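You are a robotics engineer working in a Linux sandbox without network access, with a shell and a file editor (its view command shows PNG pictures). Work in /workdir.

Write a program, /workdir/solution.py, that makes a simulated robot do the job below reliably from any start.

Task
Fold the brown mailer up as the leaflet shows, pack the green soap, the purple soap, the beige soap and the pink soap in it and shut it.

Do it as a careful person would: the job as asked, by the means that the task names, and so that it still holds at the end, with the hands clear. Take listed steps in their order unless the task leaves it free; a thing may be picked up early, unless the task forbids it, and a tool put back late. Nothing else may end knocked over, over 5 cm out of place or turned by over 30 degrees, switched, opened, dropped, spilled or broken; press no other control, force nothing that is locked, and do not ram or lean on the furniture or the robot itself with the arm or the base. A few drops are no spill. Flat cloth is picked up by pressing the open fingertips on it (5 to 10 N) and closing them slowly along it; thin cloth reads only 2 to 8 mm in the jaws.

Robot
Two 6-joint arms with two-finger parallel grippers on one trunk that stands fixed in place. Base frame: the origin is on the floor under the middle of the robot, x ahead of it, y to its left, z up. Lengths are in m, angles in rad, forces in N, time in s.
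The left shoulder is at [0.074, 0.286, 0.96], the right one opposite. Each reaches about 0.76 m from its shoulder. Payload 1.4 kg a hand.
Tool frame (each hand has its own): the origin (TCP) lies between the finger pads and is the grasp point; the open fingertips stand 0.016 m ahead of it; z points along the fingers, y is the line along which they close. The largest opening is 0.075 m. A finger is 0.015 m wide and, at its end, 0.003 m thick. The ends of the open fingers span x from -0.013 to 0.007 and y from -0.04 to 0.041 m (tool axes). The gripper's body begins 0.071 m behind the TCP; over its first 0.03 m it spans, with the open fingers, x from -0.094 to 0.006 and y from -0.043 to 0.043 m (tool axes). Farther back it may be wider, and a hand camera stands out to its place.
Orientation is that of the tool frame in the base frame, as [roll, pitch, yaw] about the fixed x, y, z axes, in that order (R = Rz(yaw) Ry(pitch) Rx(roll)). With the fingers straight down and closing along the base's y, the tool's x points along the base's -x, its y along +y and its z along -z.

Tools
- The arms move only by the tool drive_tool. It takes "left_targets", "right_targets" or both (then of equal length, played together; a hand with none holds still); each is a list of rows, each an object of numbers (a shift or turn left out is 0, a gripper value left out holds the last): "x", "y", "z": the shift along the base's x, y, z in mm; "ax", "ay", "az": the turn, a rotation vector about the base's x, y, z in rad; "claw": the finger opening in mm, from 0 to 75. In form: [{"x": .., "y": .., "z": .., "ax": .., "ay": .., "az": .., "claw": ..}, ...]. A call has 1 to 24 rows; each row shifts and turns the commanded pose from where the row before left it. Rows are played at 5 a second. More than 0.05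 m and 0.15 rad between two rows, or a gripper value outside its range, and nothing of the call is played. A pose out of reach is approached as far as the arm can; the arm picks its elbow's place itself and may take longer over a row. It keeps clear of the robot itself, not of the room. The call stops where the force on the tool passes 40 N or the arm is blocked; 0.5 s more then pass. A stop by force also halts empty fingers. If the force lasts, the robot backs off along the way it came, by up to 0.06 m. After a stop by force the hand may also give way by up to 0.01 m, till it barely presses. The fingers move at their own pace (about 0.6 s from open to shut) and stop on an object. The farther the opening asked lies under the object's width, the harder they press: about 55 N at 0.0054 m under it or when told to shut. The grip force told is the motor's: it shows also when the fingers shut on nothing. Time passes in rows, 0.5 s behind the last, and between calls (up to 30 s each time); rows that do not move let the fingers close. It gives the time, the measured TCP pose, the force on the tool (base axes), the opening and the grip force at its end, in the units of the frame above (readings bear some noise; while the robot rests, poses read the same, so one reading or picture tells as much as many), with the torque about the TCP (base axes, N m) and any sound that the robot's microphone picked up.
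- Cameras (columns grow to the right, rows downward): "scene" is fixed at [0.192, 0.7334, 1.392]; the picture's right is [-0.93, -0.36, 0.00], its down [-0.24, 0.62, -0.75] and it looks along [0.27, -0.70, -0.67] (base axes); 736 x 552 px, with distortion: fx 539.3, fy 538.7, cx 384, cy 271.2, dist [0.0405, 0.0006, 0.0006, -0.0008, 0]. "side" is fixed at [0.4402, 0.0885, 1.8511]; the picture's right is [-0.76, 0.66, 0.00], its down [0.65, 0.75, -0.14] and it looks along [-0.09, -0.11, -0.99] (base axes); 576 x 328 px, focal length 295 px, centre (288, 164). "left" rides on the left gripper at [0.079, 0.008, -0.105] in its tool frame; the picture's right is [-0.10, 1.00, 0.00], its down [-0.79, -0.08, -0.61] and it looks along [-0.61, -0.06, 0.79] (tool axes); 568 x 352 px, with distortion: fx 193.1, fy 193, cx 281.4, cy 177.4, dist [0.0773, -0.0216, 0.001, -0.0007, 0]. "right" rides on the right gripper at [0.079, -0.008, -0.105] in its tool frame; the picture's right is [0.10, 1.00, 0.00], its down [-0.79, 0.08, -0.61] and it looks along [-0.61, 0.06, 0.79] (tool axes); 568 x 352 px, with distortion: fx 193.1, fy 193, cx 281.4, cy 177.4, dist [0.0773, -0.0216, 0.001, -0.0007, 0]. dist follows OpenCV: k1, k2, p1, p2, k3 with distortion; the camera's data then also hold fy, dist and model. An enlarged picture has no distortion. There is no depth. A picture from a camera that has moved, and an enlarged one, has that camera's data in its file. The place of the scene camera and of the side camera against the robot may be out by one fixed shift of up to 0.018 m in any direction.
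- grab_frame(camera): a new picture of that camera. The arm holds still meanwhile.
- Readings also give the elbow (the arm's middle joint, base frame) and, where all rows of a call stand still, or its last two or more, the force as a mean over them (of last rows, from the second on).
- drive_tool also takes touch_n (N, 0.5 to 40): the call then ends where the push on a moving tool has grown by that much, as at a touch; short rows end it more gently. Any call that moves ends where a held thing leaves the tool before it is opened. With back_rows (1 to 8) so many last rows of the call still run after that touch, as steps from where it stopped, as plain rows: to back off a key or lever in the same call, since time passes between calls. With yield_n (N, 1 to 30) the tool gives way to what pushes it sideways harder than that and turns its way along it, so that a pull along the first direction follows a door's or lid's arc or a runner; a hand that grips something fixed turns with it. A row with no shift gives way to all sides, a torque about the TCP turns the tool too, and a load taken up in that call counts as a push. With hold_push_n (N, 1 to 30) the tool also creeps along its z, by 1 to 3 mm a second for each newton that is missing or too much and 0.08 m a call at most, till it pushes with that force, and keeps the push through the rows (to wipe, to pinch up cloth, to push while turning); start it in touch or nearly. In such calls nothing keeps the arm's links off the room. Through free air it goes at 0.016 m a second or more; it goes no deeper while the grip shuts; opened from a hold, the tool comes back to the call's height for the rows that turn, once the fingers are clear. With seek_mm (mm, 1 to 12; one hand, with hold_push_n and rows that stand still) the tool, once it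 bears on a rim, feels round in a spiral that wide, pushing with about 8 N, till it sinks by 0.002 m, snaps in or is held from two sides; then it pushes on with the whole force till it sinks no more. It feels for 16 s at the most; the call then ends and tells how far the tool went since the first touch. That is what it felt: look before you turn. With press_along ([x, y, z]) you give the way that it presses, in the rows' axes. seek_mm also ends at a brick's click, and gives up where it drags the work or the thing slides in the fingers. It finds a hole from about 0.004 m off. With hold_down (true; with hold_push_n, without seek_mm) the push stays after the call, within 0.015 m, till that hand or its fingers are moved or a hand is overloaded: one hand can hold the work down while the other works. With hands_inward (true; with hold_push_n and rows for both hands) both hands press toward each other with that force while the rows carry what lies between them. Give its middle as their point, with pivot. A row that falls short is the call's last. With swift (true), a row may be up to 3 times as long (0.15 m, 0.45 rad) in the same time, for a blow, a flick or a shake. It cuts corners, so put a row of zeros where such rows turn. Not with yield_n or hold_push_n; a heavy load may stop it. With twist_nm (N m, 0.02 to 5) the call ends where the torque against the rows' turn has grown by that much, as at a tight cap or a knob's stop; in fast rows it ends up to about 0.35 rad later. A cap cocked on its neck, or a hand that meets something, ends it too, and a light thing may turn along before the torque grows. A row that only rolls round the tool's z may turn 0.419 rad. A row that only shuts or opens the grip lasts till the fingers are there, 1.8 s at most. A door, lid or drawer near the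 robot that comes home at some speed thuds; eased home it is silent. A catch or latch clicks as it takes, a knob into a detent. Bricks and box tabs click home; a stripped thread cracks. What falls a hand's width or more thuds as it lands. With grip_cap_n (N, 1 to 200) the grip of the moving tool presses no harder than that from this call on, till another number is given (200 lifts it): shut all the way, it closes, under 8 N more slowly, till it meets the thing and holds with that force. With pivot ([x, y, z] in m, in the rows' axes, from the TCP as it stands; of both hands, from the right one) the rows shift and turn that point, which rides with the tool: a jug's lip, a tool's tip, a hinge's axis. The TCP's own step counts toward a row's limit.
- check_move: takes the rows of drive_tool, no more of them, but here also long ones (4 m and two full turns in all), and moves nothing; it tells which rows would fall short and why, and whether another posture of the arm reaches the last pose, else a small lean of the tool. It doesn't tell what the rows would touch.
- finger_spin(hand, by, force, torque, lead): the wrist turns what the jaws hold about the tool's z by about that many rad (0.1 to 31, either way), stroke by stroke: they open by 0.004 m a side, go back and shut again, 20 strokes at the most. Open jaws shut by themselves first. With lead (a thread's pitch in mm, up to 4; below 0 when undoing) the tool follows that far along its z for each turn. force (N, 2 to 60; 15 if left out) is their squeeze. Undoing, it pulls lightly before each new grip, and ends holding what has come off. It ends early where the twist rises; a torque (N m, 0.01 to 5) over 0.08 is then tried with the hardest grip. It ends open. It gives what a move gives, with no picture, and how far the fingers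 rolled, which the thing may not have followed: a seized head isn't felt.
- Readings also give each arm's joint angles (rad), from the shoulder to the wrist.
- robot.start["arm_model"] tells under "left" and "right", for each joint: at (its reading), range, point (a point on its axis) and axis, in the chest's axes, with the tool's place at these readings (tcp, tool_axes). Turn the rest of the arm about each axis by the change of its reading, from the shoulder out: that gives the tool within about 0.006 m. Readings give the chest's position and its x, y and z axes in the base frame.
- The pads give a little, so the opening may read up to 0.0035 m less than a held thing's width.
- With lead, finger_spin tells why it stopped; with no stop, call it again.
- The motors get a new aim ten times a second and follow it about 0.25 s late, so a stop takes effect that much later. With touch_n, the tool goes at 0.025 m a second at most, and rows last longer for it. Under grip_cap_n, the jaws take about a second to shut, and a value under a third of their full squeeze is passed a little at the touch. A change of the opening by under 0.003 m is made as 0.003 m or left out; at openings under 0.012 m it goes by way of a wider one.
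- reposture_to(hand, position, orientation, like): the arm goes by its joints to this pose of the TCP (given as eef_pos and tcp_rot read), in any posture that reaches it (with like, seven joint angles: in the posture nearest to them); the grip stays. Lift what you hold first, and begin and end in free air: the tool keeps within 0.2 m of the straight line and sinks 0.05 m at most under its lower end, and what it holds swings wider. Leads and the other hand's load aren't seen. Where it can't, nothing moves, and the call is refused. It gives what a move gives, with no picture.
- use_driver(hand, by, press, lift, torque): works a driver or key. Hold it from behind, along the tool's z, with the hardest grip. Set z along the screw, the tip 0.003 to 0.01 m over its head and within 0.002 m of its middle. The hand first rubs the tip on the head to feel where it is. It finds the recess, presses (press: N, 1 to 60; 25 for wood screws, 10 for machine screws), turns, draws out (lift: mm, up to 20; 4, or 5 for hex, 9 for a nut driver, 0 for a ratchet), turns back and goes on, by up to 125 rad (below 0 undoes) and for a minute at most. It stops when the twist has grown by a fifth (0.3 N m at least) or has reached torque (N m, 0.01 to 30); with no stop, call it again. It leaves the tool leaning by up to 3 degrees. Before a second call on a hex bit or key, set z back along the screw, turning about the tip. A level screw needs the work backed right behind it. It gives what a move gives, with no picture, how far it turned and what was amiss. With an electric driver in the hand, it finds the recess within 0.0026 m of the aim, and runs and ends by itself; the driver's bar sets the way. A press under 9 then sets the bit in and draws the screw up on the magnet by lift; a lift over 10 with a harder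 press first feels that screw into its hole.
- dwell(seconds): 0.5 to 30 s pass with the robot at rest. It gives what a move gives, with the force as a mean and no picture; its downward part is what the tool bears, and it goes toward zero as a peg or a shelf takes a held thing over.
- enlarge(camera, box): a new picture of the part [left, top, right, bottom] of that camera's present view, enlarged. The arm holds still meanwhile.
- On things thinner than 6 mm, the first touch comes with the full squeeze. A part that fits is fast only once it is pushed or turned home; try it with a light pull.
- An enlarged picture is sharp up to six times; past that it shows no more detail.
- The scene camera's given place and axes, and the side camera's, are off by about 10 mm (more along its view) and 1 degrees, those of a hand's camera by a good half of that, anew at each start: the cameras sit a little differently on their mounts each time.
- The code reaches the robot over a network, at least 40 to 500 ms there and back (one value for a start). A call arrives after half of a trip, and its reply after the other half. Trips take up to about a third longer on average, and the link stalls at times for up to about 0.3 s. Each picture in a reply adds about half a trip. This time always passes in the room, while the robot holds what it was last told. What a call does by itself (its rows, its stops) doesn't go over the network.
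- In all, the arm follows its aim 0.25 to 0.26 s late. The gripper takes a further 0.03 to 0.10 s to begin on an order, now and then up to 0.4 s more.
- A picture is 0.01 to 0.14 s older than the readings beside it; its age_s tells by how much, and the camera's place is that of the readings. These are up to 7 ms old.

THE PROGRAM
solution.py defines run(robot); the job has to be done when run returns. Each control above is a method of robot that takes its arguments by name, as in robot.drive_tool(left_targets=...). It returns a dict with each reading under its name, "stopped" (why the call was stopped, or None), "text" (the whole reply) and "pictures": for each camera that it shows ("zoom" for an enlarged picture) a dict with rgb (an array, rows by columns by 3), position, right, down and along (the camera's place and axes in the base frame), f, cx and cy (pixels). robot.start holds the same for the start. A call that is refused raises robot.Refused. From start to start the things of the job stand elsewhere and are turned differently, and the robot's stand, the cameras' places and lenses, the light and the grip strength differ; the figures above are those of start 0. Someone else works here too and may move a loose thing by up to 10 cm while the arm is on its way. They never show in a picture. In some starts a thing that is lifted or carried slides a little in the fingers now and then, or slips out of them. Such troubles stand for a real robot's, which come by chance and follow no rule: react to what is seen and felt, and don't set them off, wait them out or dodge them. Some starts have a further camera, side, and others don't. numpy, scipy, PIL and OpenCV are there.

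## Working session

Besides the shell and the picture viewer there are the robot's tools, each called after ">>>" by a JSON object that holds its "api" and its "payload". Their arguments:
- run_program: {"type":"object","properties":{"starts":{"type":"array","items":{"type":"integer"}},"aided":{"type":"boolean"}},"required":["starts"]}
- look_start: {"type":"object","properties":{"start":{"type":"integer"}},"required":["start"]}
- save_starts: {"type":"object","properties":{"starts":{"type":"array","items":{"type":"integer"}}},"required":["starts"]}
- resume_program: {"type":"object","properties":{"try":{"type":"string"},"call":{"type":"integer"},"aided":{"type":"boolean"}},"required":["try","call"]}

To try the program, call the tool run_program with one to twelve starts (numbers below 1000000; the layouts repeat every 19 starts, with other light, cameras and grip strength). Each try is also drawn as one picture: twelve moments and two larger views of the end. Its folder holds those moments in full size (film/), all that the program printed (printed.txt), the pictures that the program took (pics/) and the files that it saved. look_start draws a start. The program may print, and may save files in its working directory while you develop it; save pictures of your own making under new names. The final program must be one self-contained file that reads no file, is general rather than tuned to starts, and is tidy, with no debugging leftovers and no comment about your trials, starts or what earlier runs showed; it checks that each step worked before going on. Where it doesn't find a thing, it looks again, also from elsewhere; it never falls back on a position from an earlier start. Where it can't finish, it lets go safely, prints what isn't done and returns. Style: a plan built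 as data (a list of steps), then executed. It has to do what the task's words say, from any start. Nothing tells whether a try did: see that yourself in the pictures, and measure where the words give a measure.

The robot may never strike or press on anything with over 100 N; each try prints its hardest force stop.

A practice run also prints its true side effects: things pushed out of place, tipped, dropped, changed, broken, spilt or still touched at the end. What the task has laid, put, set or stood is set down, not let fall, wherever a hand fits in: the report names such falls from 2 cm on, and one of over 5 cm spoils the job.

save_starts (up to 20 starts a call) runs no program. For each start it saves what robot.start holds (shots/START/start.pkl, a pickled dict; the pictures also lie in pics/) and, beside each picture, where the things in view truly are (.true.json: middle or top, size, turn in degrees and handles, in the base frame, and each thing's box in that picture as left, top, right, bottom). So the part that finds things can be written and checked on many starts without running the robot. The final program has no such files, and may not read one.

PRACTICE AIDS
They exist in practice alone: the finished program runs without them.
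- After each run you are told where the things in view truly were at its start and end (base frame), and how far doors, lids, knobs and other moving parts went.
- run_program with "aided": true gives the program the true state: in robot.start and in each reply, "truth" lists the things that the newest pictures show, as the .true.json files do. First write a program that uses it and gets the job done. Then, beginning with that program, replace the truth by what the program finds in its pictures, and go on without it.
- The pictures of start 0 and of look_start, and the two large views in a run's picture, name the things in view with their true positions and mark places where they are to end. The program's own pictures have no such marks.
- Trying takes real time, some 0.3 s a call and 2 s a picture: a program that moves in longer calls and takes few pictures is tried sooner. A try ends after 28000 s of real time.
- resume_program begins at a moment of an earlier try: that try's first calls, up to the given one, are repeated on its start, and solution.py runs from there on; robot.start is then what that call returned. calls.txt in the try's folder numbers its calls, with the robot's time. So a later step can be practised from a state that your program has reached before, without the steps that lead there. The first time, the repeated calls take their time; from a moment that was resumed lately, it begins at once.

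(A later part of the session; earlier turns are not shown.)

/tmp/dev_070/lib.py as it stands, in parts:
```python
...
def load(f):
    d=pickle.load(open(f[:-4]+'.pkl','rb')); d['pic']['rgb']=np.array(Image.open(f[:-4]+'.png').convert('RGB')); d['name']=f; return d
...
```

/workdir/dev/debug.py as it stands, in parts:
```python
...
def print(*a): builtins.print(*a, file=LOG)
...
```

>>> {"api": "run_program", "payload": {"starts": [0,1,2,5,10,11,13,16], "aided": true}}

```text
start 0: the program ran to its end; ended at 163 s after 67 calls; force stops 0; side effects: none; picture: runs/071_start0/film.png
truly, at the start (base frame, m): brown mailer middle [0.339, 0.204, 0.741], turned -64.0 degrees; green soap middle [0.52, -0.24, 0.754], turned 100.0 degrees; brown mailer inside top [0.342, 0.206, 0.742], turned -64.0 degrees; purple soap middle [0.5, -0.164, 0.754], turned 103.0 degrees; beige soap middle [0.45, -0.258, 0.754], turned 106.0 degrees; pink soap middle [0.43, -0.182, 0.754], turned 109.0 degrees; brown mailer right front ear middle [0.314, 0.071, 0.741], turned to -0.0 degrees (shut 90.0, open 0.0); brown mailer front wall middle [0.265, 0.168, 0.741], turned to 0.0 degrees (shut 90.0, open 0.0); brown mailer right outer wall middle [0.388, 0.102, 0.741], turned to -0.0 degrees (shut 90.0, open 0.0); brown mailer right wall top middle [0.401, 0.076, 0.741], turned to 0.0 degrees (shut 90.0, open 0.0); brown mailer right inner wall middle [0.414, 0.05, 0.741], turned to 0.0 degrees (shut 90.0, open 0.0); brown mailer left front ear middle [0.218, 0.266, 0.741], turned to -0.0 degrees (shut 90.0, open 0.0); brown mailer right back ear middle [0.459, 0.142, 0.741], turned to 0.0 degrees (shut 90.0, open 0.0); brown mailer back wall middle [0.413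, 0.24, 0.741], turned to -0.0 degrees (shut 90.0, open 0.0); brown mailer left outer wall middle [0.289, 0.306, 0.741], turned to -0.0 degrees (shut 90.0, open 0.0); brown mailer left wall top middle [0.276, 0.332, 0.741], turned to 0.0 degrees (shut 90.0, open 0.0)
truly, at the end (base frame, m): brown mailer middle [0.339, 0.204, 0.741], turned -64.0 degrees; green soap middle [0.52, -0.24, 0.754], turned 100.0 degrees; brown mailer inside top [0.343, 0.205, 0.743], turned -64.0 degrees; purple soap middle [0.5, -0.164, 0.754], turned 103.0 degrees; beige soap middle [0.45, -0.258, 0.754], turned 106.0 degrees; pink soap middle [0.43, -0.182, 0.754], turned 109.0 degrees; brown mailer left inner wall middle [0.264, 0.357, 0.741], turned to -0.0 degrees (shut 90.0, open 0.0); brown mailer left back ear middle [0.364, 0.337, 0.741], turned to 0.0 degrees (shut 90.0, open 0.0); brown mailer left wall top middle [0.276, 0.332, 0.741], turned to 0.0 degrees (shut 90.0, open 0.0); brown mailer left lid wing middle [0.445, 0.363, 0.741], turned to 0.0 degrees (shut 90.0, open 0.0); brown mailer left outer wall middle [0.289, 0.306, 0.741], turned to 0.0 degrees (shut 90.0, open 0.0); brown mailer left front ear middle [0.22, 0.266, 0.749], turned to 0.0 degrees (shut 90.0, open 0.0); brown mailer back wall middle [0.413, 0.24, 0.741], turned to -0.0 degrees (shut 90.0, open 0.0); brown mailer lid middle [0.486, 0.276, 0.741], turned to 0.0 degrees (shut 90.0, open 0.0); brown mailer tuck flap middle [0.556, 0.31, 0.741], turned to 0.0 degrees (shut 90.0, open 0.0); green soap tray middle [0.475, -0.211, 0.745], turned 105.0 degrees
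truly, parts that move: brown mailer right front ear turns from 90 (shut) to 0 (open) degrees: -0 at the start, -0 to -0 on the way, 0 at the end; brown mailer front wall turns from 90 (shut) to 0 (open) degrees: 0 at the start, 0 to 47.1 on the way, 19 at the end; brown mailer right outer wall turns from 90 (shut) to 0 (open) degrees: -0 at the start, -0 to -0 on the way, 0 at the end; brown mailer right wall top turns from 90 (shut) to 0 (open) degrees: 0 at the start, 0 to 0 on the way, -0 at the end; brown mailer right inner wall turns from 90 (shut) to 0 (open) degrees: 0 at the start, 0 to 0 on the way, -0 at the end; brown mailer left front ear turns from 90 (shut) to 0 (open) degrees: -0 at the start, -0 to -0 on the way, 0 at the end; brown mailer right back ear turns from 90 (shut) to 0 (open) degrees: 0 at the start, 0 to 0 on the way, 0 at the end; brown mailer back wall turns from 90 (shut) to 0 (open) degrees: -0 at the start, -0 to -0 on the way, -0 at the end
FAIL t163 real323  0 1p!!!!!!!!!!!

start 1: the program ran to its end; ended at 169 s after 65 calls; force stops 0; side effects: none; picture: runs/071_start1/film.png
truly, at the start (base frame, m): brown mailer middle [0.437, 0.117, 0.741], turned -19.0 degrees; green soap middle [0.524, -0.123, 0.754], turned -177.0 degrees; brown mailer inside top [0.439, 0.121, 0.742], turned -19.0 degrees; purple soap middle [0.447, -0.133, 0.754], turned -174.0 degrees; beige soap middle [0.533, -0.194, 0.754], turned -171.0 degrees; pink soap middle [0.456, -0.204, 0.754], turned -168.0 degrees; brown mailer left front ear middle [0.308, 0.077, 0.741], turned to -0.0 degrees (shut 90.0, open 0.0); brown mailer left wall top middle [0.303, 0.164, 0.741], turned to 0.0 degrees (shut 90.0, open 0.0); brown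 mailer left inner wall middle [0.276, 0.174, 0.741], turned to 0.0 degrees (shut 90.0, open 0.0); brown mailer left outer wall middle [0.33, 0.155, 0.741], turned to -0.0 degrees (shut 90.0, open 0.0); brown mailer front wall middle [0.41, 0.04, 0.741], turned to 0.0 degrees (shut 90.0, open 0.0); brown mailer left back ear middle [0.362, 0.23, 0.741], turned to 0.0 degrees (shut 90.0, open 0.0); brown mailer back wall middle [0.465, 0.195, 0.741], turned to -0.0 degrees (shut 90.0, open 0.0); brown mailer right front ear middle [0.513, 0.005, 0.741], turned to -0.0 degrees (shut 90.0, open 0.0); brown mailer left lid wing middle [0.401, 0.305, 0.741], turned to 0.0 degrees (shut 90.0, open 0.0); brown mailer right outer wall middle [0.545, 0.08, 0.741], turned to -0.0 degrees (shut 90.0, open 0.0)
truly, at the end (base frame, m): brown mailer middle [0.438, 0.119, 0.741], turned -19.0 degrees; green soap middle [0.524, -0.123, 0.754], turned -177.0 degrees; brown mailer inside top [0.439, 0.122, 0.743], turned -19.0 degrees; purple soap middle [0.447, -0.133, 0.754], turned -174.0 degrees; beige soap middle [0.533, -0.194, 0.754], turned -171.0 degrees; pink soap middle [0.456, -0.204, 0.754], turned -168.0 degrees; brown mailer left lid wing middle [0.401, 0.307, 0.741], turned to 0.0 degrees (shut 90.0, open 0.0); brown mailer tuck flap middle [0.518, 0.347, 0.741], turned to 0.0 degrees (shut 90.0, open 0.0); brown mailer left back ear middle [0.362, 0.231, 0.741], turned to 0.1 degrees (shut 90.0, open 0.0); brown mailer lid middle [0.492, 0.273, 0.741], turned to -0.0 degrees (shut 90.0, open 0.0); brown mailer back wall middle [0.465, 0.197, 0.741], turned to 0.0 degrees (shut 90.0, open 0.0); brown mailer left inner wall middle [0.276, 0.175, 0.742], turned to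 -0.0 degrees (shut 90.0, open 0.0); brown mailer left wall top middle [0.303, 0.166, 0.742], turned to -0.0 degrees (shut 90.0, open 0.0); brown mailer left outer wall middle [0.331, 0.156, 0.741], turned to 0.3 degrees (shut 90.0, open 0.0); brown mailer right lid wing middle [0.584, 0.243, 0.741], turned to 0.0 degrees (shut 90.0, open 0.0); green soap tray middle [0.49, -0.163, 0.745], turned -173.0 degrees
truly, parts that move: brown mailer left front ear turns from 90 (shut) to 0 (open) degrees: -0 at the start, -0 to -0 on the way, 0 at the end; brown mailer left wall top turns from 90 (shut) to 0 (open) degrees: 0 at the start, 0 to 0 on the way, -0 at the end; brown mailer left inner wall turns from 90 (shut) to 0 (open) degrees: 0 at the start, 0 to 0 on the way, -0 at the end; brown mailer left outer wall turns from 90 (shut) to 0 (open) degrees: -0 at the start, -0 to 0.3 on the way, 0.3 at the end; brown mailer front wall turns from 90 (shut) to 0 (open) degrees: 0 at the start, 0 to 5.5 on the way, 5.5 at the end; brown mailer left back ear turns from 90 (shut) to 0 (open) degrees: 0 at the start, 0 to 0.1 on the way, 0.1 at the end; brown mailer back wall turns from 90 (shut) to 0 (open) degrees: -0 at the start, -0 to -0 on the way, 0 at the end; brown mailer right front ear turns from 90 (shut) to 0 (open) degrees: -0 at the start, -0 to -0 on the way, 0 at the end
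FAIL t169 real323  0 1p!!!!!!!!!!!

start 2: the program ran to its end; ended at 154 s after 66 calls; force stops 0; side effects: none; picture: runs/071_start2/film.png
truly, at the start (base frame, m): brown mailer middle [0.356, 0.137, 0.741], turned -114.0 degrees; green soap middle [0.367, -0.236, 0.754], turned -153.0 degrees; brown mailer inside top [0.359, 0.136, 0.742], turned -114.0 degrees; purple soap middle [0.301, -0.276, 0.754], turned -150.0 degrees; beige soap middle [0.405, -0.297, 0.754], turned -147.0 degrees; pink soap middle [0.338, -0.338, 0.754], turned -144.0 degrees; brown mailer right wall top middle [0.298, 0.007, 0.741], turned to 0.0 degrees (shut 90.0, open 0.0); brown mailer right inner wall middle [0.286, -0.019, 0.741], turned to 0.0 degrees (shut 90.0, open 0.0); brown mailer right outer wall middle [0.31, 0.034, 0.741], turned to -0.0 degrees (shut 90.0, open 0.0); brown mailer right front ear middle [0.237, 0.071, 0.741], turned to -0.0 degrees (shut 90.0, open 0.0); brown mailer right back ear middle [0.386, 0.005, 0.741], turned to 0.0 degrees (shut 90.0, open 0.0); brown mailer front wall middle [0.281, 0.171, 0.741], turned to 0.0 degrees (shut 90.0, open 0.0); green soap tray middle [0.353, -0.287, 0.745], turned -148.0 degrees; brown mailer back wall middle [0.431, 0.104, 0.741], turned to -0.0 degrees (shut 90.0, open 0.0); brown mailer right lid wing middle [0.468, -0.018, 0.741], turned to 0.0 degrees (shut 90.0, open 0.0); brown mailer lid middle [0.505, 0.071, 0.741], turned to -0.0 degrees (shut 90.0, open 0.0)
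truly, at the end (base frame, m): brown mailer middle [0.356, 0.138, 0.741], turned -114.0 degrees; green soap middle [0.367, -0.236, 0.754], turned -153.0 degrees; brown mailer inside top [0.359, 0.136, 0.742], turned -114.0 degrees; purple soap middle [0.301, -0.276, 0.754], turned -150.0 degrees; beige soap middle [0.405, -0.297, 0.754], turned -147.0 degrees; pink soap middle [0.338, -0.338, 0.754], turned -144.0 degrees; green soap tray middle [0.353, -0.287, 0.745], turned -148.0 degrees; brown mailer left front ear middle [0.327, 0.269, 0.75], turned to 0.0 degrees (shut 90.0, open 0.0); brown mailer left inner wall middle [0.425, 0.294, 0.741], turned to -0.0 degrees (shut 90.0, open 0.0); brown mailer left wall top middle [0.414, 0.268, 0.741], turned to -0.0 degrees (shut 90.0, open 0.0); brown mailer left outer wall middle [0.402, 0.241, 0.741], turned to 0.0 degrees (shut 90.0, open 0.0); pink face cloth middle [0.61, 0.594, 0.758], its own corners [[0.585, 0.61, 0.743], [0.484, 0.586, 0.745], [0.524, 0.569, 0.763], [0.68, 0.516, 0.743]], 36% lying open; brown mailer front wall middle [0.282, 0.171, 0.75], turned to 19.5 degrees (shut 90.0, open 0.0); brown mailer left back ear middle [0.474, 0.204, 0.741], turned to 0.0 degrees (shut 90.0, open 0.0); brown mailer left lid wing middle [0.546, 0.158, 0.741], turned to 0.0 degrees (shut 90.0, open 0.0); brown mailer back wall middle [0.431, 0.104, 0.741], turned to 0.0 degrees (shut 90.0, open 0.0)
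truly, parts that move: brown mailer right wall top turns from 90 (shut) to 0 (open) degrees: 0 at the start, 0 to 0 on the way, -0 at the end; brown mailer right inner wall turns from 90 (shut) to 0 (open) degrees: 0 at the start, 0 to 0 on the way, -0 at the end; brown mailer right outer wall turns from 90 (shut) to 0 (open) degrees: -0 at the start, -0 to -0 on the way, 0 at the end; brown mailer right front ear turns from 90 (shut) to 0 (open) degrees: -0 at the start, -0 to -0 on the way, 0 at the end; brown mailer right back ear turns from 90 (shut) to 0 (open) degrees: 0 at the start, 0 to 0 on the way, 0 at the end; brown mailer front wall turns from 90 (shut) to 0 (open) degrees: 0 at the start, 0 to 19.5 on the way, 19.5 at the end; brown mailer back wall turns from 90 (shut) to 0 (open) degrees: -0 at the start, -0 to -0 on the way, 0 at the end; brown mailer right lid wing turns from 90 (shut) to 0 (open) degrees: 0 at the start, 0 to 0 on the way, 0 at the end
FAIL t154 real298  0 1p!!!!!!!!!!!

start 5: the program ran to its end; ended at 284 s after 101 calls; force stops 0; side effects: none; picture: runs/071_start5/film.png
truly, at the start (base frame, m): brown mailer middle [0.437, 0.179, 0.741], turned -96.0 degrees; green soap middle [0.427, -0.162, 0.754], turned -24.0 degrees; brown mailer inside top [0.441, 0.179, 0.742], turned -96.0 degrees; purple soap middle [0.5, -0.188, 0.754], turned -21.0 degrees; beige soap middle [0.451, -0.094, 0.754], turned -18.0 degrees; pink soap middle [0.524, -0.12, 0.754], turned -15.0 degrees; green soap tray middle [0.475, -0.141, 0.745], turned -20.0 degrees; brown mailer front wall middle [0.355, 0.187, 0.741], turned to 0.0 degrees (shut 90.0, open 0.0); brown mailer right front ear middle [0.346, 0.079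, 0.741], turned to -0.0 degrees (shut 90.0, open 0.0); brown mailer right inner wall middle [0.421, 0.009, 0.741], turned to 0.0 degrees (shut 90.0, open 0.0); brown mailer left front ear middle [0.367, 0.295, 0.741], turned to -0.0 degrees (shut 90.0, open 0.0); brown mailer right outer wall middle [0.426, 0.066, 0.741], turned to -0.0 degrees (shut 90.0, open 0.0); brown mailer right wall top middle [0.423, 0.037, 0.741], turned to 0.0 degrees (shut 90.0, open 0.0); brown mailer left outer wall middle [0.448, 0.292, 0.741], turned to -0.0 degrees (shut 90.0, open 0.0); brown mailer left wall top middle [0.451, 0.321, 0.741], turned to 0.0 degrees (shut 90.0, open 0.0); brown mailer back wall middle [0.519, 0.171, 0.741], turned to -0.0 degrees (shut 90.0, open 0.0)
truly, at the end (base frame, m): brown mailer middle [0.446, 0.176, 0.741], turned -92.0 degrees; green soap middle [0.427, -0.162, 0.754], turned -24.0 degrees; brown mailer inside top [0.45, 0.176, 0.742], turned -92.0 degrees; purple soap middle [0.5, -0.188, 0.754], turned -21.0 degrees; beige soap middle [0.451, -0.094, 0.754], turned -18.0 degrees; pink soap middle [0.524, -0.12, 0.754], turned -15.0 degrees; brown mailer left front ear middle [0.388, 0.287, 0.766], turned to -12.5 degrees (shut 90.0, open 0.0); brown mailer left inner wall middle [0.454, 0.347, 0.741], turned to -0.0 degrees (shut 90.0, open 0.0); brown mailer left wall top middle [0.452, 0.319, 0.741], turned to -0.0 degrees (shut 90.0, open 0.0); brown mailer left outer wall middle [0.451, 0.29, 0.741], turned to 0.0 degrees (shut 90.0, open 0.0); brown mailer left back ear middle [0.532, 0.282, 0.741], turned to 0.0 degrees (shut 90.0, open 0.0); brown mailer front wall middle [0.389, 0.179, 0.767], turned to 87.7 degrees (shut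 90.0, open 0.0); brown mailer left lid wing middle [0.616, 0.266, 0.741], turned to 0.0 degrees (shut 90.0, open 0.0); green soap tray middle [0.475, -0.141, 0.745], turned -20.0 degrees; brown mailer back wall middle [0.529, 0.173, 0.741], turned to 0.0 degrees (shut 90.0, open 0.0); brown mailer right front ear middle [0.379, 0.071, 0.766], turned to -12.5 degrees (shut 90.0, open 0.0)
truly, parts that move: brown mailer front wall turns from 90 (shut) to 0 (open) degrees: 0 at the start, 0 to 147.7 on the way, 87.7 at the end; brown mailer right front ear turns from 90 (shut) to 0 (open) degrees: -0 at the start, -27.7 to -0 on the way, -12.5 at the end; brown mailer right inner wall turns from 90 (shut) to 0 (open) degrees: 0 at the start, 0 to 0 on the way, -0 at the end; brown mailer left front ear turns from 90 (shut) to 0 (open) degrees: -0 at the start, -27.7 to -0 on the way, -12.5 at the end; brown mailer right outer wall turns from 90 (shut) to 0 (open) degrees: -0 at the start, -0 to 0.1 on the way, 0 at the end; brown mailer right wall top turns from 90 (shut) to 0 (open) degrees: 0 at the start, 0 to 0 on the way, -0 at the end; brown mailer left outer wall turns from 90 (shut) to 0 (open) degrees: -0 at the start, -0 to -0 on the way, 0 at the end; brown mailer left wall top turns from 90 (shut) to 0 (open) degrees: 0 at the start, 0 to 0 on the way, -0 at the end
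FAIL t283 real419  0 1pb 2 3!!!!!!!!

start 10: the program ran to its end; ended at 163 s after 67 calls; force stops 0; side effects: none; picture: runs/071_start10/film.png
truly, at the start (base frame, m): brown mailer middle [0.428, 0.243, 0.741], turned -56.0 degrees; green soap middle [0.436, -0.173, 0.754], turned -24.0 degrees; brown mailer inside top [0.431, 0.245, 0.742], turned -56.0 degrees; purple soap middle [0.51, -0.198, 0.754], turned -21.0 degrees; beige soap middle [0.46, -0.105, 0.754], turned -18.0 degrees; pink soap middle [0.533, -0.13, 0.754], turned -15.0 degrees; brown mailer front wall middle [0.359, 0.197, 0.741], turned to 0.0 degrees (shut 90.0, open 0.0); brown mailer left front ear middle [0.3, 0.288, 0.741], turned to -0.0 degrees (shut 90.0, open 0.0); brown mailer right front ear middle [0.421, 0.108, 0.741], turned to -0.0 degrees (shut 90.0, open 0.0); brown mailer left outer wall middle [0.365, 0.337, 0.741], turned to -0.0 degrees (shut 90.0, open 0.0); brown mailer right outer wall middle [0.491, 0.149, 0.741], turned to -0.0 degrees (shut 90.0, open 0.0); brown mailer left wall top middle [0.348, 0.362, 0.741], turned to 0.0 degrees (shut 90.0, open 0.0); brown mailer back wall middle [0.496, 0.289, 0.741], turned to -0.0 degrees (shut 90.0, open 0.0); brown mailer right wall top middle [0.507, 0.125, 0.741], turned to 0.0 degrees (shut 90.0, open 0.0); brown mailer left inner wall middle [0.333, 0.385, 0.741], turned to 0.0 degrees (shut 90.0, open 0.0); brown mailer left back ear middle [0.435, 0.379, 0.741], turned to 0.0 degrees (shut 90.0, open 0.0)
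truly, at the end (base frame, m): brown mailer middle [0.427, 0.242, 0.741], turned -56.0 degrees; green soap middle [0.436, -0.173, 0.754], turned -24.0 degrees; brown mailer inside top [0.43, 0.244, 0.743], turned -56.0 degrees; purple soap middle [0.51, -0.198, 0.754], turned -21.0 degrees; beige soap middle [0.46, -0.105, 0.754], turned -18.0 degrees; pink soap middle [0.533, -0.13, 0.754], turned -15.0 degrees; brown mailer left inner wall middle [0.331, 0.384, 0.741], turned to -0.0 degrees (shut 90.0, open 0.0); brown mailer left wall top middle [0.347, 0.361, 0.741], turned to -0.0 degrees (shut 90.0, open 0.0); brown mailer left back ear middle [0.434, 0.378, 0.741], turned to 0.0 degrees (shut 90.0, open 0.0); brown mailer left outer wall middle [0.364, 0.336, 0.741], turned to 0.0 degrees (shut 90.0, open 0.0); brown mailer left lid wing middle [0.51, 0.414, 0.741], turned to 0.0 degrees (shut 90.0, open 0.0); brown mailer left front ear middle [0.299, 0.287, 0.743], turned to 0.0 degrees (shut 90.0, open 0.0); brown mailer back wall middle [0.495, 0.288, 0.741], turned to -0.0 degrees (shut 90.0, open 0.0); brown mailer lid middle [0.563, 0.333, 0.741], turned to 0.0 degrees (shut 90.0, open 0.0); brown mailer front wall middle [0.359, 0.196, 0.743], turned to 3.9 degrees (shut 90.0, open 0.0); brown mailer tuck flap middle [0.627, 0.377, 0.741], turned to 0.0 degrees (shut 90.0, open 0.0)
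truly, parts that move: brown mailer front wall turns from 90 (shut) to 0 (open) degrees: 0 at the start, 0 to 3.9 on the way, 3.9 at the end; brown mailer left front ear turns from 90 (shut) to 0 (open) degrees: -0 at the start, -0 to -0 on the way, 0 at the end; brown mailer right front ear turns from 90 (shut) to 0 (open) degrees: -0 at the start, -0 to -0 on the way, 0 at the end; brown mailer left outer wall turns from 90 (shut) to 0 (open) degrees: -0 at the start, -0 to -0 on the way, 0 at the end; brown mailer right outer wall turns from 90 (shut) to 0 (open) degrees: -0 at the start, -0 to -0 on the way, 0 at the end; brown mailer left wall top turns from 90 (shut) to 0 (open) degrees: 0 at the start, 0 to 0 on the way, -0 at the end; brown mailer back wall turns from 90 (shut) to 0 (open) degrees: -0 at the start, -0 to -0 on the way, -0 at the end; brown mailer right wall top turns from 90 (shut) to 0 (open) degrees: 0 at the start, 0 to 0 on the way, -0 at the end
FAIL t162 real309  0 1p!!!!!!!!!!!

start 11: the program ran to its end; ended at 1778 s after 950 calls; force stops 0; side effects: none; picture: runs/071_start11/film.png
truly, at the start (base frame, m): brown mailer middle [0.373, 0.154, 0.741], turned -109.0 degrees; green soap middle [0.428, -0.239, 0.754], turned 149.0 degrees; brown mailer inside top [0.377, 0.152, 0.742], turned -109.0 degrees; purple soap middle [0.358, -0.204, 0.754], turned 152.0 degrees; beige soap middle [0.396, -0.303, 0.754], turned 155.0 degrees; pink soap middle [0.326, -0.269, 0.754], turned 158.0 degrees; green soap tray middle [0.377, -0.254, 0.745], turned 154.0 degrees; brown mailer right front ear middle [0.261, 0.077, 0.741], turned to -0.0 degrees (shut 90.0, open 0.0); brown mailer right wall top middle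 [0.327, 0.019, 0.741], turned to 0.0 degrees (shut 90.0, open 0.0); brown mailer right inner wall middle [0.318, -0.008, 0.741], turned to 0.0 degrees (shut 90.0, open 0.0); brown mailer right outer wall middle [0.337, 0.046, 0.741], turned to -0.0 degrees (shut 90.0, open 0.0); brown mailer right back ear middle [0.415, 0.024, 0.741], turned to 0.0 degrees (shut 90.0, open 0.0); brown mailer front wall middle [0.295, 0.18, 0.741], turned to 0.0 degrees (shut 90.0, open 0.0); brown mailer back wall middle [0.451, 0.127, 0.741], turned to -0.0 degrees (shut 90.0, open 0.0); brown mailer right lid wing middle [0.498, 0.009, 0.741], turned to 0.0 degrees (shut 90.0, open 0.0); brown mailer left front ear middle [0.332, 0.283, 0.741], turned to -0.0 degrees (shut 90.0, open 0.0)
truly, at the end (base frame, m): brown mailer middle [0.424, 0.096, 0.741], turned -92.0 degrees; green soap middle [0.428, -0.239, 0.754], turned 149.0 degrees; brown mailer inside top [0.428, 0.095, 0.742], turned -92.0 degrees; purple soap middle [0.358, -0.204, 0.754], turned 152.0 degrees; beige soap middle [0.396, -0.303, 0.754], turned 155.0 degrees; pink soap middle [0.326, -0.269, 0.754], turned 158.0 degrees; green soap tray middle [0.377, -0.254, 0.745], turned 154.0 degrees; brown mailer left inner wall middle [0.432, 0.267, 0.741], turned to -0.0 degrees (shut 90.0, open 0.0); brown mailer left wall top middle [0.431, 0.238, 0.741], turned to -0.0 degrees (shut 90.0, open 0.0); brown mailer left front ear middle [0.386, 0.188, 0.773], turned to 74.5 degrees (shut 90.0, open 0.0); brown mailer left outer wall middle [0.429, 0.209, 0.741], turned to 0.1 degrees (shut 90.0, open 0.0); pink face cloth middle [0.61, 0.594, 0.758], its own corners [[0.585, 0.61, 0.743], [0.484, 0.586, 0.745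], [0.524, 0.569, 0.763], [0.68, 0.516, 0.743]], 36% lying open; brown mailer left back ear middle [0.484, 0.181, 0.776], turned to 81.1 degrees (shut 90.0, open 0.0); brown mailer left lid wing middle [0.561, 0.186, 0.819], turned to 0.4 degrees (shut 90.0, open 0.0); brown mailer front wall middle [0.36, 0.098, 0.766], turned to 70.6 degrees (shut 90.0, open 0.0)
truly, parts that move: brown mailer right front ear turns from 90 (shut) to 0 (open) degrees: -0 at the start, -27.7 to 140.3 on the way, 77.4 at the end; brown mailer right wall top turns from 90 (shut) to 0 (open) degrees: 0 at the start, -0.3 to 27.7 on the way, 10.8 at the end; brown mailer right inner wall turns from 90 (shut) to 0 (open) degrees: 0 at the start, -0.2 to 14.9 on the way, 1.2 at the end; brown mailer right outer wall turns from 90 (shut) to 0 (open) degrees: -0 at the start, -0 to 76.9 on the way, 28.4 at the end; brown mailer right back ear turns from 90 (shut) to 0 (open) degrees: 0 at the start, 0 to 144.7 on the way, 81.3 at the end; brown mailer front wall turns from 90 (shut) to 0 (open) degrees: 0 at the start, 0 to 147.3 on the way, 70.6 at the end; brown mailer back wall turns from 90 (shut) to 0 (open) degrees: -0 at the start, -0 to 92.2 on the way, 46.2 at the end; brown mailer right lid wing turns from 90 (shut) to 0 (open) degrees: 0 at the start, 0 to 0.3 on the way, 0.3 at the end
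FAIL t1778 real3079  0 1ppb 2 3pb 4pb 5h 6chhhb 7hhb 8hhhhb 9hhhhh

start 13: the program ran to its end; ended at 157 s after 68 calls; force stops 0; side effects: none; picture: runs/071_start13/film.png
truly, at the start (base frame, m): brown mailer middle [0.482, 0.269, 0.741], turned -96.0 degrees; green soap middle [0.527, -0.05, 0.754], turned -55.0 degrees; brown mailer inside top [0.486, 0.268, 0.742], turned -96.0 degrees; purple soap middle [0.577, -0.11, 0.754], turned -52.0 degrees; beige soap middle [0.583, -0.004, 0.754], turned -49.0 degrees; pink soap middle [0.633, -0.064, 0.754], turned -46.0 degrees; brown mailer right front ear middle [0.39, 0.169, 0.741], turned to -0.0 degrees (shut 90.0, open 0.0); brown mailer front wall middle [0.401, 0.278, 0.741], turned to 0.0 degrees (shut 90.0, open 0.0); brown mailer right outer wall middle [0.47, 0.156, 0.741], turned to -0.0 degrees (shut 90.0, open 0.0); brown mailer right wall top middle [0.467, 0.127, 0.741], turned to 0.0 degrees (shut 90.0, open 0.0); brown mailer right inner wall middle [0.463, 0.098, 0.741], turned to 0.0 degrees (shut 90.0, open 0.0); brown mailer left front ear middle [0.414, 0.386, 0.741], turned to -0.0 degrees (shut 90.0, open 0.0); brown mailer right back ear middle [0.551, 0.151, 0.741], turned to 0.0 degrees (shut 90.0, open 0.0); brown mailer back wall middle [0.564, 0.259, 0.741], turned to -0.0 degrees (shut 90.0, open 0.0); brown mailer left outer wall middle [0.495, 0.381, 0.741], turned to -0.0 degrees (shut 90.0, open 0.0); brown mailer left wall top middle [0.498, 0.41, 0.741], turned to 0.0 degrees (shut 90.0, open 0.0)
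truly, at the end (base frame, m): brown mailer middle [0.482, 0.269, 0.741], turned -96.0 degrees; green soap middle [0.527, -0.05, 0.754], turned -55.0 degrees; brown mailer inside top [0.486, 0.269, 0.743], turned -96.0 degrees; purple soap middle [0.577, -0.11, 0.754], turned -52.0 degrees; beige soap middle [0.583, -0.004, 0.754], turned -49.0 degrees; pink soap middle [0.633, -0.064, 0.754], turned -46.0 degrees; brown mailer left front ear middle [0.412, 0.385, 0.742], turned to 0.0 degrees (shut 90.0, open 0.0); brown mailer left inner wall middle [0.498, 0.439, 0.741], turned to -0.0 degrees (shut 90.0, open 0.0); brown mailer left wall top middle [0.496, 0.411, 0.741], turned to 0.0 degrees (shut 90.0, open 0.0); brown mailer left outer wall middle [0.493, 0.382, 0.741], turned to 0.0 degrees (shut 90.0, open 0.0); brown mailer front wall middle [0.4, 0.277, 0.743], turned to 2.8 degrees (shut 90.0, open 0.0); brown mailer left back ear middle [0.573, 0.369, 0.741], turned to 0.0 degrees (shut 90.0, open 0.0); brown mailer back wall middle [0.564, 0.261, 0.741], turned to -0.0 degrees (shut 90.0, open 0.0); brown mailer right front ear middle [0.391, 0.168, 0.742], turned to 0.0 degrees (shut 90.0, open 0.0); brown mailer left lid wing middle [0.656, 0.349, 0.741], turned to 0.0 degrees (shut 90.0, open 0.0); brown mailer right outer wall middle [0.471, 0.156, 0.741], turned to 0.0 degrees (shut 90.0, open 0.0)
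truly, parts that move: brown mailer right front ear turns from 90 (shut) to 0 (open) degrees: -0 at the start, -0 to -0 on the way, 0 at the end; brown mailer front wall turns from 90 (shut) to 0 (open) degrees: 0 at the start, 0 to 2.8 on the way, 2.8 at the end; brown mailer right outer wall turns from 90 (shut) to 0 (open) degrees: -0 at the start, -0 to -0 on the way, 0 at the end; brown mailer right wall top turns from 90 (shut) to 0 (open) degrees: 0 at the start, 0 to 0 on the way, -0 at the end; brown mailer right inner wall turns from 90 (shut) to 0 (open) degrees: 0 at the start, 0 to 0 on the way, -0 at the end; brown mailer left front ear turns from 90 (shut) to 0 (open) degrees: -0 at the start, -0 to -0 on the way, 0 at the end; brown mailer right back ear turns from 90 (shut) to 0 (open) degrees: 0 at the start, 0 to 0 on the way, 0 at the end; brown mailer back wall turns from 90 (shut) to 0 (open) degrees: -0 at the start, -0 to -0 on the way, -0 at the end
FAIL t157 real278  0 1p!!!!!!!!!!!

start 16: the program ran to its end; ended at 885 s after 474 calls; force stops 0; side effects: none; picture: runs/071_start16/film.png
truly, at the start (base frame, m): brown mailer middle [0.393, 0.167, 0.741], turned -75.0 degrees; green soap middle [0.449, -0.226, 0.754], turned -2.0 degrees; brown mailer inside top [0.397, 0.168, 0.742], turned -75.0 degrees; purple soap middle [0.527, -0.222, 0.754], turned 1.0 degrees; beige soap middle [0.446, -0.154, 0.754], turned 4.0 degrees; pink soap middle [0.524, -0.15, 0.754], turned 7.0 degrees; brown mailer right front ear middle [0.343, 0.041, 0.741], turned to -0.0 degrees (shut 90.0, open 0.0); brown mailer front wall middle [0.313, 0.146, 0.741], turned to 0.0 degrees (shut 90.0, open 0.0); brown mailer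 right outer wall middle [0.422, 0.058, 0.741], turned to -0.0 degrees (shut 90.0, open 0.0); brown mailer right wall top middle [0.43, 0.03, 0.741], turned to 0.0 degrees (shut 90.0, open 0.0); brown mailer left front ear middle [0.286, 0.251, 0.741], turned to -0.0 degrees (shut 90.0, open 0.0); brown mailer right inner wall middle [0.438, 0.002, 0.741], turned to 0.0 degrees (shut 90.0, open 0.0); brown mailer left outer wall middle [0.363, 0.277, 0.741], turned to -0.0 degrees (shut 90.0, open 0.0); brown mailer right back ear middle [0.499, 0.084, 0.741], turned to 0.0 degrees (shut 90.0, open 0.0); brown mailer back wall middle [0.472, 0.189, 0.741], turned to -0.0 degrees (shut 90.0, open 0.0); brown mailer left wall top middle [0.355, 0.305, 0.741], turned to 0.0 degrees (shut 90.0, open 0.0)
truly, at the end (base frame, m): brown mailer middle [0.422, 0.181, 0.741], turned -70.0 degrees; green soap middle [0.449, -0.226, 0.754], turned -2.0 degrees; brown mailer inside top [0.426, 0.182, 0.743], turned -70.0 degrees; purple soap middle [0.527, -0.222, 0.754], turned 1.0 degrees; beige soap middle [0.446, -0.154, 0.754], turned 4.0 degrees; pink soap middle [0.524, -0.15, 0.754], turned 7.0 degrees; brown mailer left inner wall middle [0.365, 0.342, 0.741], turned to 0.1 degrees (shut 90.0, open 0.0); brown mailer left wall top middle [0.374, 0.315, 0.741], turned to -0.1 degrees (shut 90.0, open 0.0); brown mailer left lid wing middle [0.513, 0.316, 0.821], turned to 0.1 degrees (shut 90.0, open 0.0); brown mailer left back ear middle [0.445, 0.282, 0.776], turned to 81.1 degrees (shut 90.0, open 0.0); brown mailer left front ear middle [0.324, 0.261, 0.765], turned to -9.9 degrees (shut 90.0, open 0.0); brown mailer left outer wall middle [0.384, 0.288, 0.741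], turned to 0.0 degrees (shut 90.0, open 0.0); brown mailer lid middle [0.544, 0.224, 0.819], turned to -0.2 degrees (shut 90.0, open 0.0); brown mailer tuck flap middle [0.595, 0.242, 0.876], turned to -0.0 degrees (shut 90.0, open 0.0); brown mailer front wall middle [0.364, 0.16, 0.767], turned to 78.1 degrees (shut 90.0, open 0.0); brown mailer back wall middle [0.492, 0.206, 0.76], turned to 46.7 degrees (shut 90.0, open 0.0)
truly, parts that move: brown mailer right front ear turns from 90 (shut) to 0 (open) degrees: -0 at the start, -24.2 to -0 on the way, -10.1 at the end; brown mailer front wall turns from 90 (shut) to 0 (open) degrees: 0 at the start, 0 to 146.1 on the way, 78.1 at the end; brown mailer right outer wall turns from 90 (shut) to 0 (open) degrees: -0 at the start, -0 to 0.2 on the way, 0 at the end; brown mailer right wall top turns from 90 (shut) to 0 (open) degrees: 0 at the start, 0 to 0 on the way, -0 at the end; brown mailer left front ear turns from 90 (shut) to 0 (open) degrees: -0 at the start, -23.9 to -0 on the way, -9.9 at the end; brown mailer right inner wall turns from 90 (shut) to 0 (open) degrees: 0 at the start, 0 to 0 on the way, -0 at the end; brown mailer left outer wall turns from 90 (shut) to 0 (open) degrees: -0 at the start, -0 to 0.3 on the way, 0 at the end; brown mailer right back ear turns from 90 (shut) to 0 (open) degrees: 0 at the start, 0 to 147.4 on the way, 83.6 at the end
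FAIL t885 real1472  0 1pbb 2 3pb 4pb 5h 6hhhhh
```

```bash
cd /workdir; head -30 runs/071_start0/log.txt | cut -c1-220; echo ....; tail -14 runs/071_start5/log.txt | cut -c1-220; echo ...; sed -n '/== 6 /,$p' runs/071_start16/log.txt | head -24 | cut -c1-220
```

```text
== 0 s0 c0 t0 real0 cpu1 finding the mailer
  c20 look l 0.98 d5.5 M(339,204,0,-64,0)
  c22 look r 0.98 d18.1
== 1 s1 c26 t30 real31 cpu4 raising a panel to hold the blank by
  c26 pinch at[347 203 -62] l s2.8 z[  0   0 -10] x[-10   0   0] 
  c28 look l 0.93 d6.0
  c38 . up tip[ 51.9 -68.5  19.2] w54.3 g5 F[  2   3 -16] fw=0(47)
  c45 survey 0.98 d3.3 fw=20
== 1 s2 c45 t65 real77 cpu6 raising a panel to hold the blank by
raising a panel to hold the blank by: the hands can't get at it
  c47 survey 0.98 d0.2
== 1 s3 c47 t65 real106 cpu15 raising a panel to hold the blank by
raising a panel to hold the blank by: the hands can't get at it
  c49 survey 0.97 d0.1
== 1 s4 c49 t65 real127 cpu23 raising a panel to hold the blank by
raising a panel to hold the blank by: the hands can't get at it
  c51 survey 0.98 d0.1
== 1 s5 c51 t65 real146 cpu30 raising a panel to hold the blank by
raising a panel to hold the blank by: the hands can't get at it
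  c53 survey 0.98 d0.1
== 1 s6 c53 t65 real167 cpu38 raising a panel to hold the blank by
raising a panel to hold the blank by: the hands can't get at it
  c55 survey 0.99 d0.0
== 1 s7 c55 t65 real195 cpu47 raising a panel to hold the blank by
raising a panel to hold the blank by: the hands can't get at it
  c57 survey 0.98 d0.1
== 1 s8 c57 t65 real221 cpu55 raising a panel to hold the blank by
raising a panel to hold the blank by: the hands can't get at it
  c59 survey 0.98 d0.0
== 1 s9 c59 t65 real250 cpu64 raising a panel to hold the blank by
....
folding the right back ear: the hands can't get at it
  c93 survey 0.97 d0.1
== 3 s7 c93 t176 real341 cpu58 folding the right back ear
folding the right back ear: the hands can't get at it
  c95 survey 0.98 d0.1
== 3 s8 c95 t176 real359 cpu68 folding the right back ear
folding the right back ear: the hands can't get at it
  c97 survey 0.98 d0.2
== 3 s9 c97 t176 real378 cpu79 folding the right back ear
folding the right back ear: the hands can't get at it
  c99 survey 0.98 d0.1
== 3 s10 c99 t176 real396 cpu89 folding the right back ear
folding the right back ear: the hands can't get at it
== 3 s11 c99 end
...
== 6 s9 c289 t510 real763 cpu31 folding the right front ear
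  c289 held_back_wall at[420 171 -71] l s2.6 z[  1   0 -10] x[ -1 -10  -1] | hold r s2.9 z[-5  1 -9] x[ 9  0 -5]
  c291 look r 0.84 d1.5
  c298 look l 0.79 d6.7 bw=41(41) M(405,175,0,-70,0)
  c304 : miss[-0.1  1.1 -1.6] lead[0. 0. 0.]
  c305 : miss[-0.1  1.  -0.8] lead[ 0.1 -0.7  0. ]
  c306 : miss[-0.   0.4 -0.4] lead[ 0.2 -1.3  0. ]
  c307 : miss[-0.5 -0.6  0.6] lead[ 0.2 -1.5  0. ]
  c308 : miss[ 1.3 -1.4  1.3] lead[ 0.5 -1.2  0. ]
  c309 : miss[ 0.9 -0.4  1.1] lead[-0.3 -0.3  0. ]
  c310 . twisted tip[-85.5  25.9  32.7] w1.6 g54 F[  1  11 -21] bw=47
  c312 : miss[1.7 1.3 0.4] lead[-0.9 -0.1  0. ]
  c313 : miss[ 1.   1.4 -0.4] lead[-1.9 -0.9  0. ]
  c314 : miss[ 0.9  1.3 -0.9] lead[-2.5 -1.7  0. ]
  c325 survey 0.92 d1.2
== 6 s10 c325 t582 real907 cpu34 folding the right front ear
  c325 held_back_wall at[415 169 -70] l s2.1 z[  1   1 -10] x[ -1 -10  -1] | hold r s2.6 z[-7  1 -7] x[ 7  1 -7]
  c327 look r 0.85 d3.0
  c335 look l 0.87 d1.0
  c340 : miss[-0.1 -3.2 -1.8] lead[0. 0. 0.]
  c341 : miss[-0.1 -2.7 -1.7] lead[0.  1.9 0. ]
  c342 : miss[ 0.3 -3.  -1.5] lead[0.1 3.6 0. ]
  c343 : miss[ 2.  -2.5 -1.2] lead[-0.1  5.4  0. ]
  c344 : miss[ 2.8  1.1 -1.3] lead[-1.3  6.9  0. ]
```

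```bash
cd /workdir; python3 - <<'E'
import pickle
for r,k in (('0',2),('5',6),('16',9),('11',10)):
    s=pickle.load(open(f'runs/071_start{r}/state{k:02d}.pkl','rb')); print(r,s['tracker']['state'][37])
E
grep -n LEAST_TILT dev/blank.py; grep -v " : miss" runs/071_start11/log.txt | awk '/^==/{p=1} /held_back_wall/{p=0} p' | cut -c1-170 | sed -n '4,100p'
```

```text
0 -6.332599931539857e-17
5 -2.63953830622697e-16
16 5.4731380100507395e-17
11 -1.5853783191926227e-17
109:LEAST_TILT = 10 * DEG
== 1 s1 c26 t36 real37 cpu4 raising a panel to hold the blank by
  c26 pinch at[ 376  157 -108] l s2.3 z[  1   0 -10] x[10  0  1] 
  c28 look l 0.95 d2.2
  c37 . up tip[-26.9 -65.8  19. ] w52.6 g0 F[  0  -1 -20] fw=0(4)
  c43 survey 0.98 d4.6 fw=4
== 1 s2 c43 t70 real83 cpu6 raising a panel to hold the blank by
  c43 pinch at[ 376  156 -109] l s1.9 z[ -2   0 -10] x[10  0 -2] 
  c46 look l 0.96 d1.2
  c55 . up tip[-56.  -68.1  20.6] w54.6 g5 F[ -1   0 -19] fw=4(52)
  c61 survey 0.99 d1.1 fw=23
== 1 s3 c61 t111 real136 cpu9 raising a panel to hold the blank by
  c61 bend at[ 377  154 -109] l s2.7 z[ 3  3 -9] x[9 3 4] | hold r s2.1 z[-4 -4 -9] x[-6 -6  5]
  c63 look r 0.96 d1.9
  c70 look l 0.95 d1.2
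  c73 . set miss[-1.  -0.8 -0.4] tip[ -56.5 -109.     2.4] w0.0 g0 F[ 3  4 -8]
  c85 . bent holder[ 0.4  0.1 -0. ] tip[-61.4 -30.7  18.9] w0.0 g0 F[  6   8 -13] fw=79(146) rfe=-0(-22) lfe=0(-21)
  c97 survey 0.98 d0.5 fw=88(87) rfe=-12 lfe=0(-12)
== 3 s4 c97 t170 real232 cpu14 folding the right back ear
  c97 pinch at[ 377  155 -109] l s2.7 z[  0   0 -10] x[  0 -10   0] 
  c100 look l 0.95 d2.2
  c110 . up tip[96.6 77.5 17.3] w53.2 g6 F[ -3   0 -15] rbe=0(46)
  c116 survey 0.96 d3.1 rbe=19(19)
== 3 s5 c116 t214 real287 cpu17 folding the right back ear
  c116 bend at[ 378  156 -109] r s3.8 z[-7  0 -7] x[  0 -10   0] | hold l s3.1 z[  0   0 -10] x[10  0  0]
  c118 look l 0.95 d0.8
  c124 look r 0.91 d1.1
  c132 . set miss[0.9 0.2 0.5] tip[128.2  78.1   6.4] w0.0 g42 F[-1 -1 -1]
  c145 . bent holder[-0.2  0.1 -0. ] tip[54.1 77.3 23.5] w0.0 g41 F[-1 -2 -2] rbe=75(145)
  c157 survey 0.98 d1.6 rbe=82(81)
== 4 s6 c157 t271 real361 cpu19 folding the left back ear
  c157 pinch at[ 377  157 -109] l s2.7 z[  0   0 -10] x[  0 -10   0] 
  c160 look l 0.95 d2.8
  c169 . up tip[-96.6  78.2  17.8] w52.6 g6 F[  3   0 -15] lbe=0(45)
  c175 survey 0.98 d4.3 lbe=19(19)
== 4 s7 c175 t314 real407 cpu22 folding the left back ear
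  c175 bend at[ 376  153 -109] l s3.7 z[ 5  5 -7] x[ 7 -7  0] | hold r s2.7 z[ -2   1 -10] x[ 9 -2 -3]
  c177 look r 0.97 d4.2
  c184 look l 0.95 d3.6
  c190 . set miss[ 0.2 -0.1 -0.6] tip[-132.4   77.1    3. ] w0.0 g0 F[ 0  1 -1]
  c203 . bent holder[-0.3 -0.2 -0. ] tip[-54.2  77.7  23.8] w0.0 g0 F[1 2 1] lbe=75(147)
  c215 survey 0.98 d0.9 lbe=84(83)
== 5 s8 c215 t375 real485 cpu25 folding the back wall
== 6 s9 c272 t486 real734 cpu32 folding the right front ear
  c272 carry at[ 378  157 -109] r s3.0 z[ -2   1 -10] x[10  0 -2] 
  c274 look r 0.93 d2.4 fw=85(84)
  c282 . carried miss[-0.5 -3.9 -0.9] tip[144.9   8.8  28.1] w2.0 g58 F[-1  1  0] bw=39(35) M(394,73,0,-90,0)
  c290 survey 0.90 d1.5 bw=34 lfe=-12(-12)
== 6 s10 c328 t598 real916 cpu39 folding the right front ear
== 6 s11 c365 t671 real1057 cpu43 folding the right front ear
== 6 s12 c402 t743 real1198 cpu47 folding the right front ear
  c402 bend at[413  75 -90] r s3.7 z[-4  2 -9] x[-9 -4  3] | hold l s2.5 z[ 7  1 -7] x[-7  1 -7]
  c405 look l 0.76 d1.1
  c412 look r 0.81 d2.1
  c419 . set miss[5.2 2.5 4.6] tip[113.7 -78.5  34.3] w0.0 g43 F[-2  1 -1] M(408,76,0,-90,0)
  c433 . bent holder[-0.8  1.4 -0. ] tip[ 65.4 -35.1  34.3] w0.0 g44 F[-1 -1 -2] rfe=71(139)
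  c447 survey 0.89 d3.4 rfe=72(78)
== 7 s13 c447 t810 real1317 cpu50 folding the left front ear
== 7 s14 c484 t884 real1461 cpu54 folding the left front ear
== 7 s15 c521 t955 real1596 cpu58 folding the left front ear
  c521 bend at[410  77 -92] l s4.0 z[ 5  2 -8] x[ 8 -1  5] | hold r s2.6 z[-7  1 -7] x[ 7  1 -7]
  c524 look r 0.92 d2.6 bw=47(48)
  c532 look l 0.95 d1.3 M(405,77,0,-92,0)
  c537 . set miss[-0.2 -0.4 -0.5] tip[-116.4  -79.8   27.4] w0.0 g44 F[-2 -2  1]
  c551 . bent holder[ 0.4  0.7 -0. ] tip[-65.7 -30.4  36.5] w0.0 g44 F[0 1 0] lfe=71(134)
  c565 survey 0.89 d5.1 lfe=73(75) M(407,81,0,-92,0)
== 8 s16 c565 t1021 real1704 cpu61 folding the right outer wall
== 8 s17 c603 t1096 real1842 cpu65 folding the right outer wall
== 8 s18 c639 t1167 real1979 cpu68 folding the right outer wall
== 8 s19 c676 t1241 real2121 cpu72 folding the right outer wall
== 8 s20 c712 t1312 real2261 cpu76 folding the right outer wall
  c712 bend at[414  90 -92] r s2.8 z[-5  2 -8] x[ -1 -10  -2] | hold l s3.0 z[  0   3 -10] x[-10   0   0]
  c715 look l 0.87 d0.5
  c722 look r 0.95 d1.9
  c732 . set miss[2.  0.1 0.1] tip[190.4 -42.4  12.6] w0.0 g39 F[-2  0  0] row=1(9) rwtT=0(6) riw=0(5) M(406,90,0,-92,0)
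  c749 . bent holder[-4.1  0.5  0. ] tip[ 93.  -48.6  97.4] w0.0 g40 F[-3  0 -5] rfe=78(85) row=44(77) rwtT=-0(20)
  c763 survey 0.91 d6.7 row=47(41) rwtT=0(11) riw=0(1)
== 9 s21 c763 t1395 real2417 cpu80 rolling the right wall in
== 9 s22 c801 t1470 real2557 cpu84 rolling the right wall in
== 9 s23 c837 t1544 real2678 cpu88 rolling the right wall in
== 9 s24 c874 t1618 real2814 cpu91 rolling the right wall in
== 9 s25 c912 t1694 real2936 cpu95 rolling the right wall in
== 9 s26 c948 end
```

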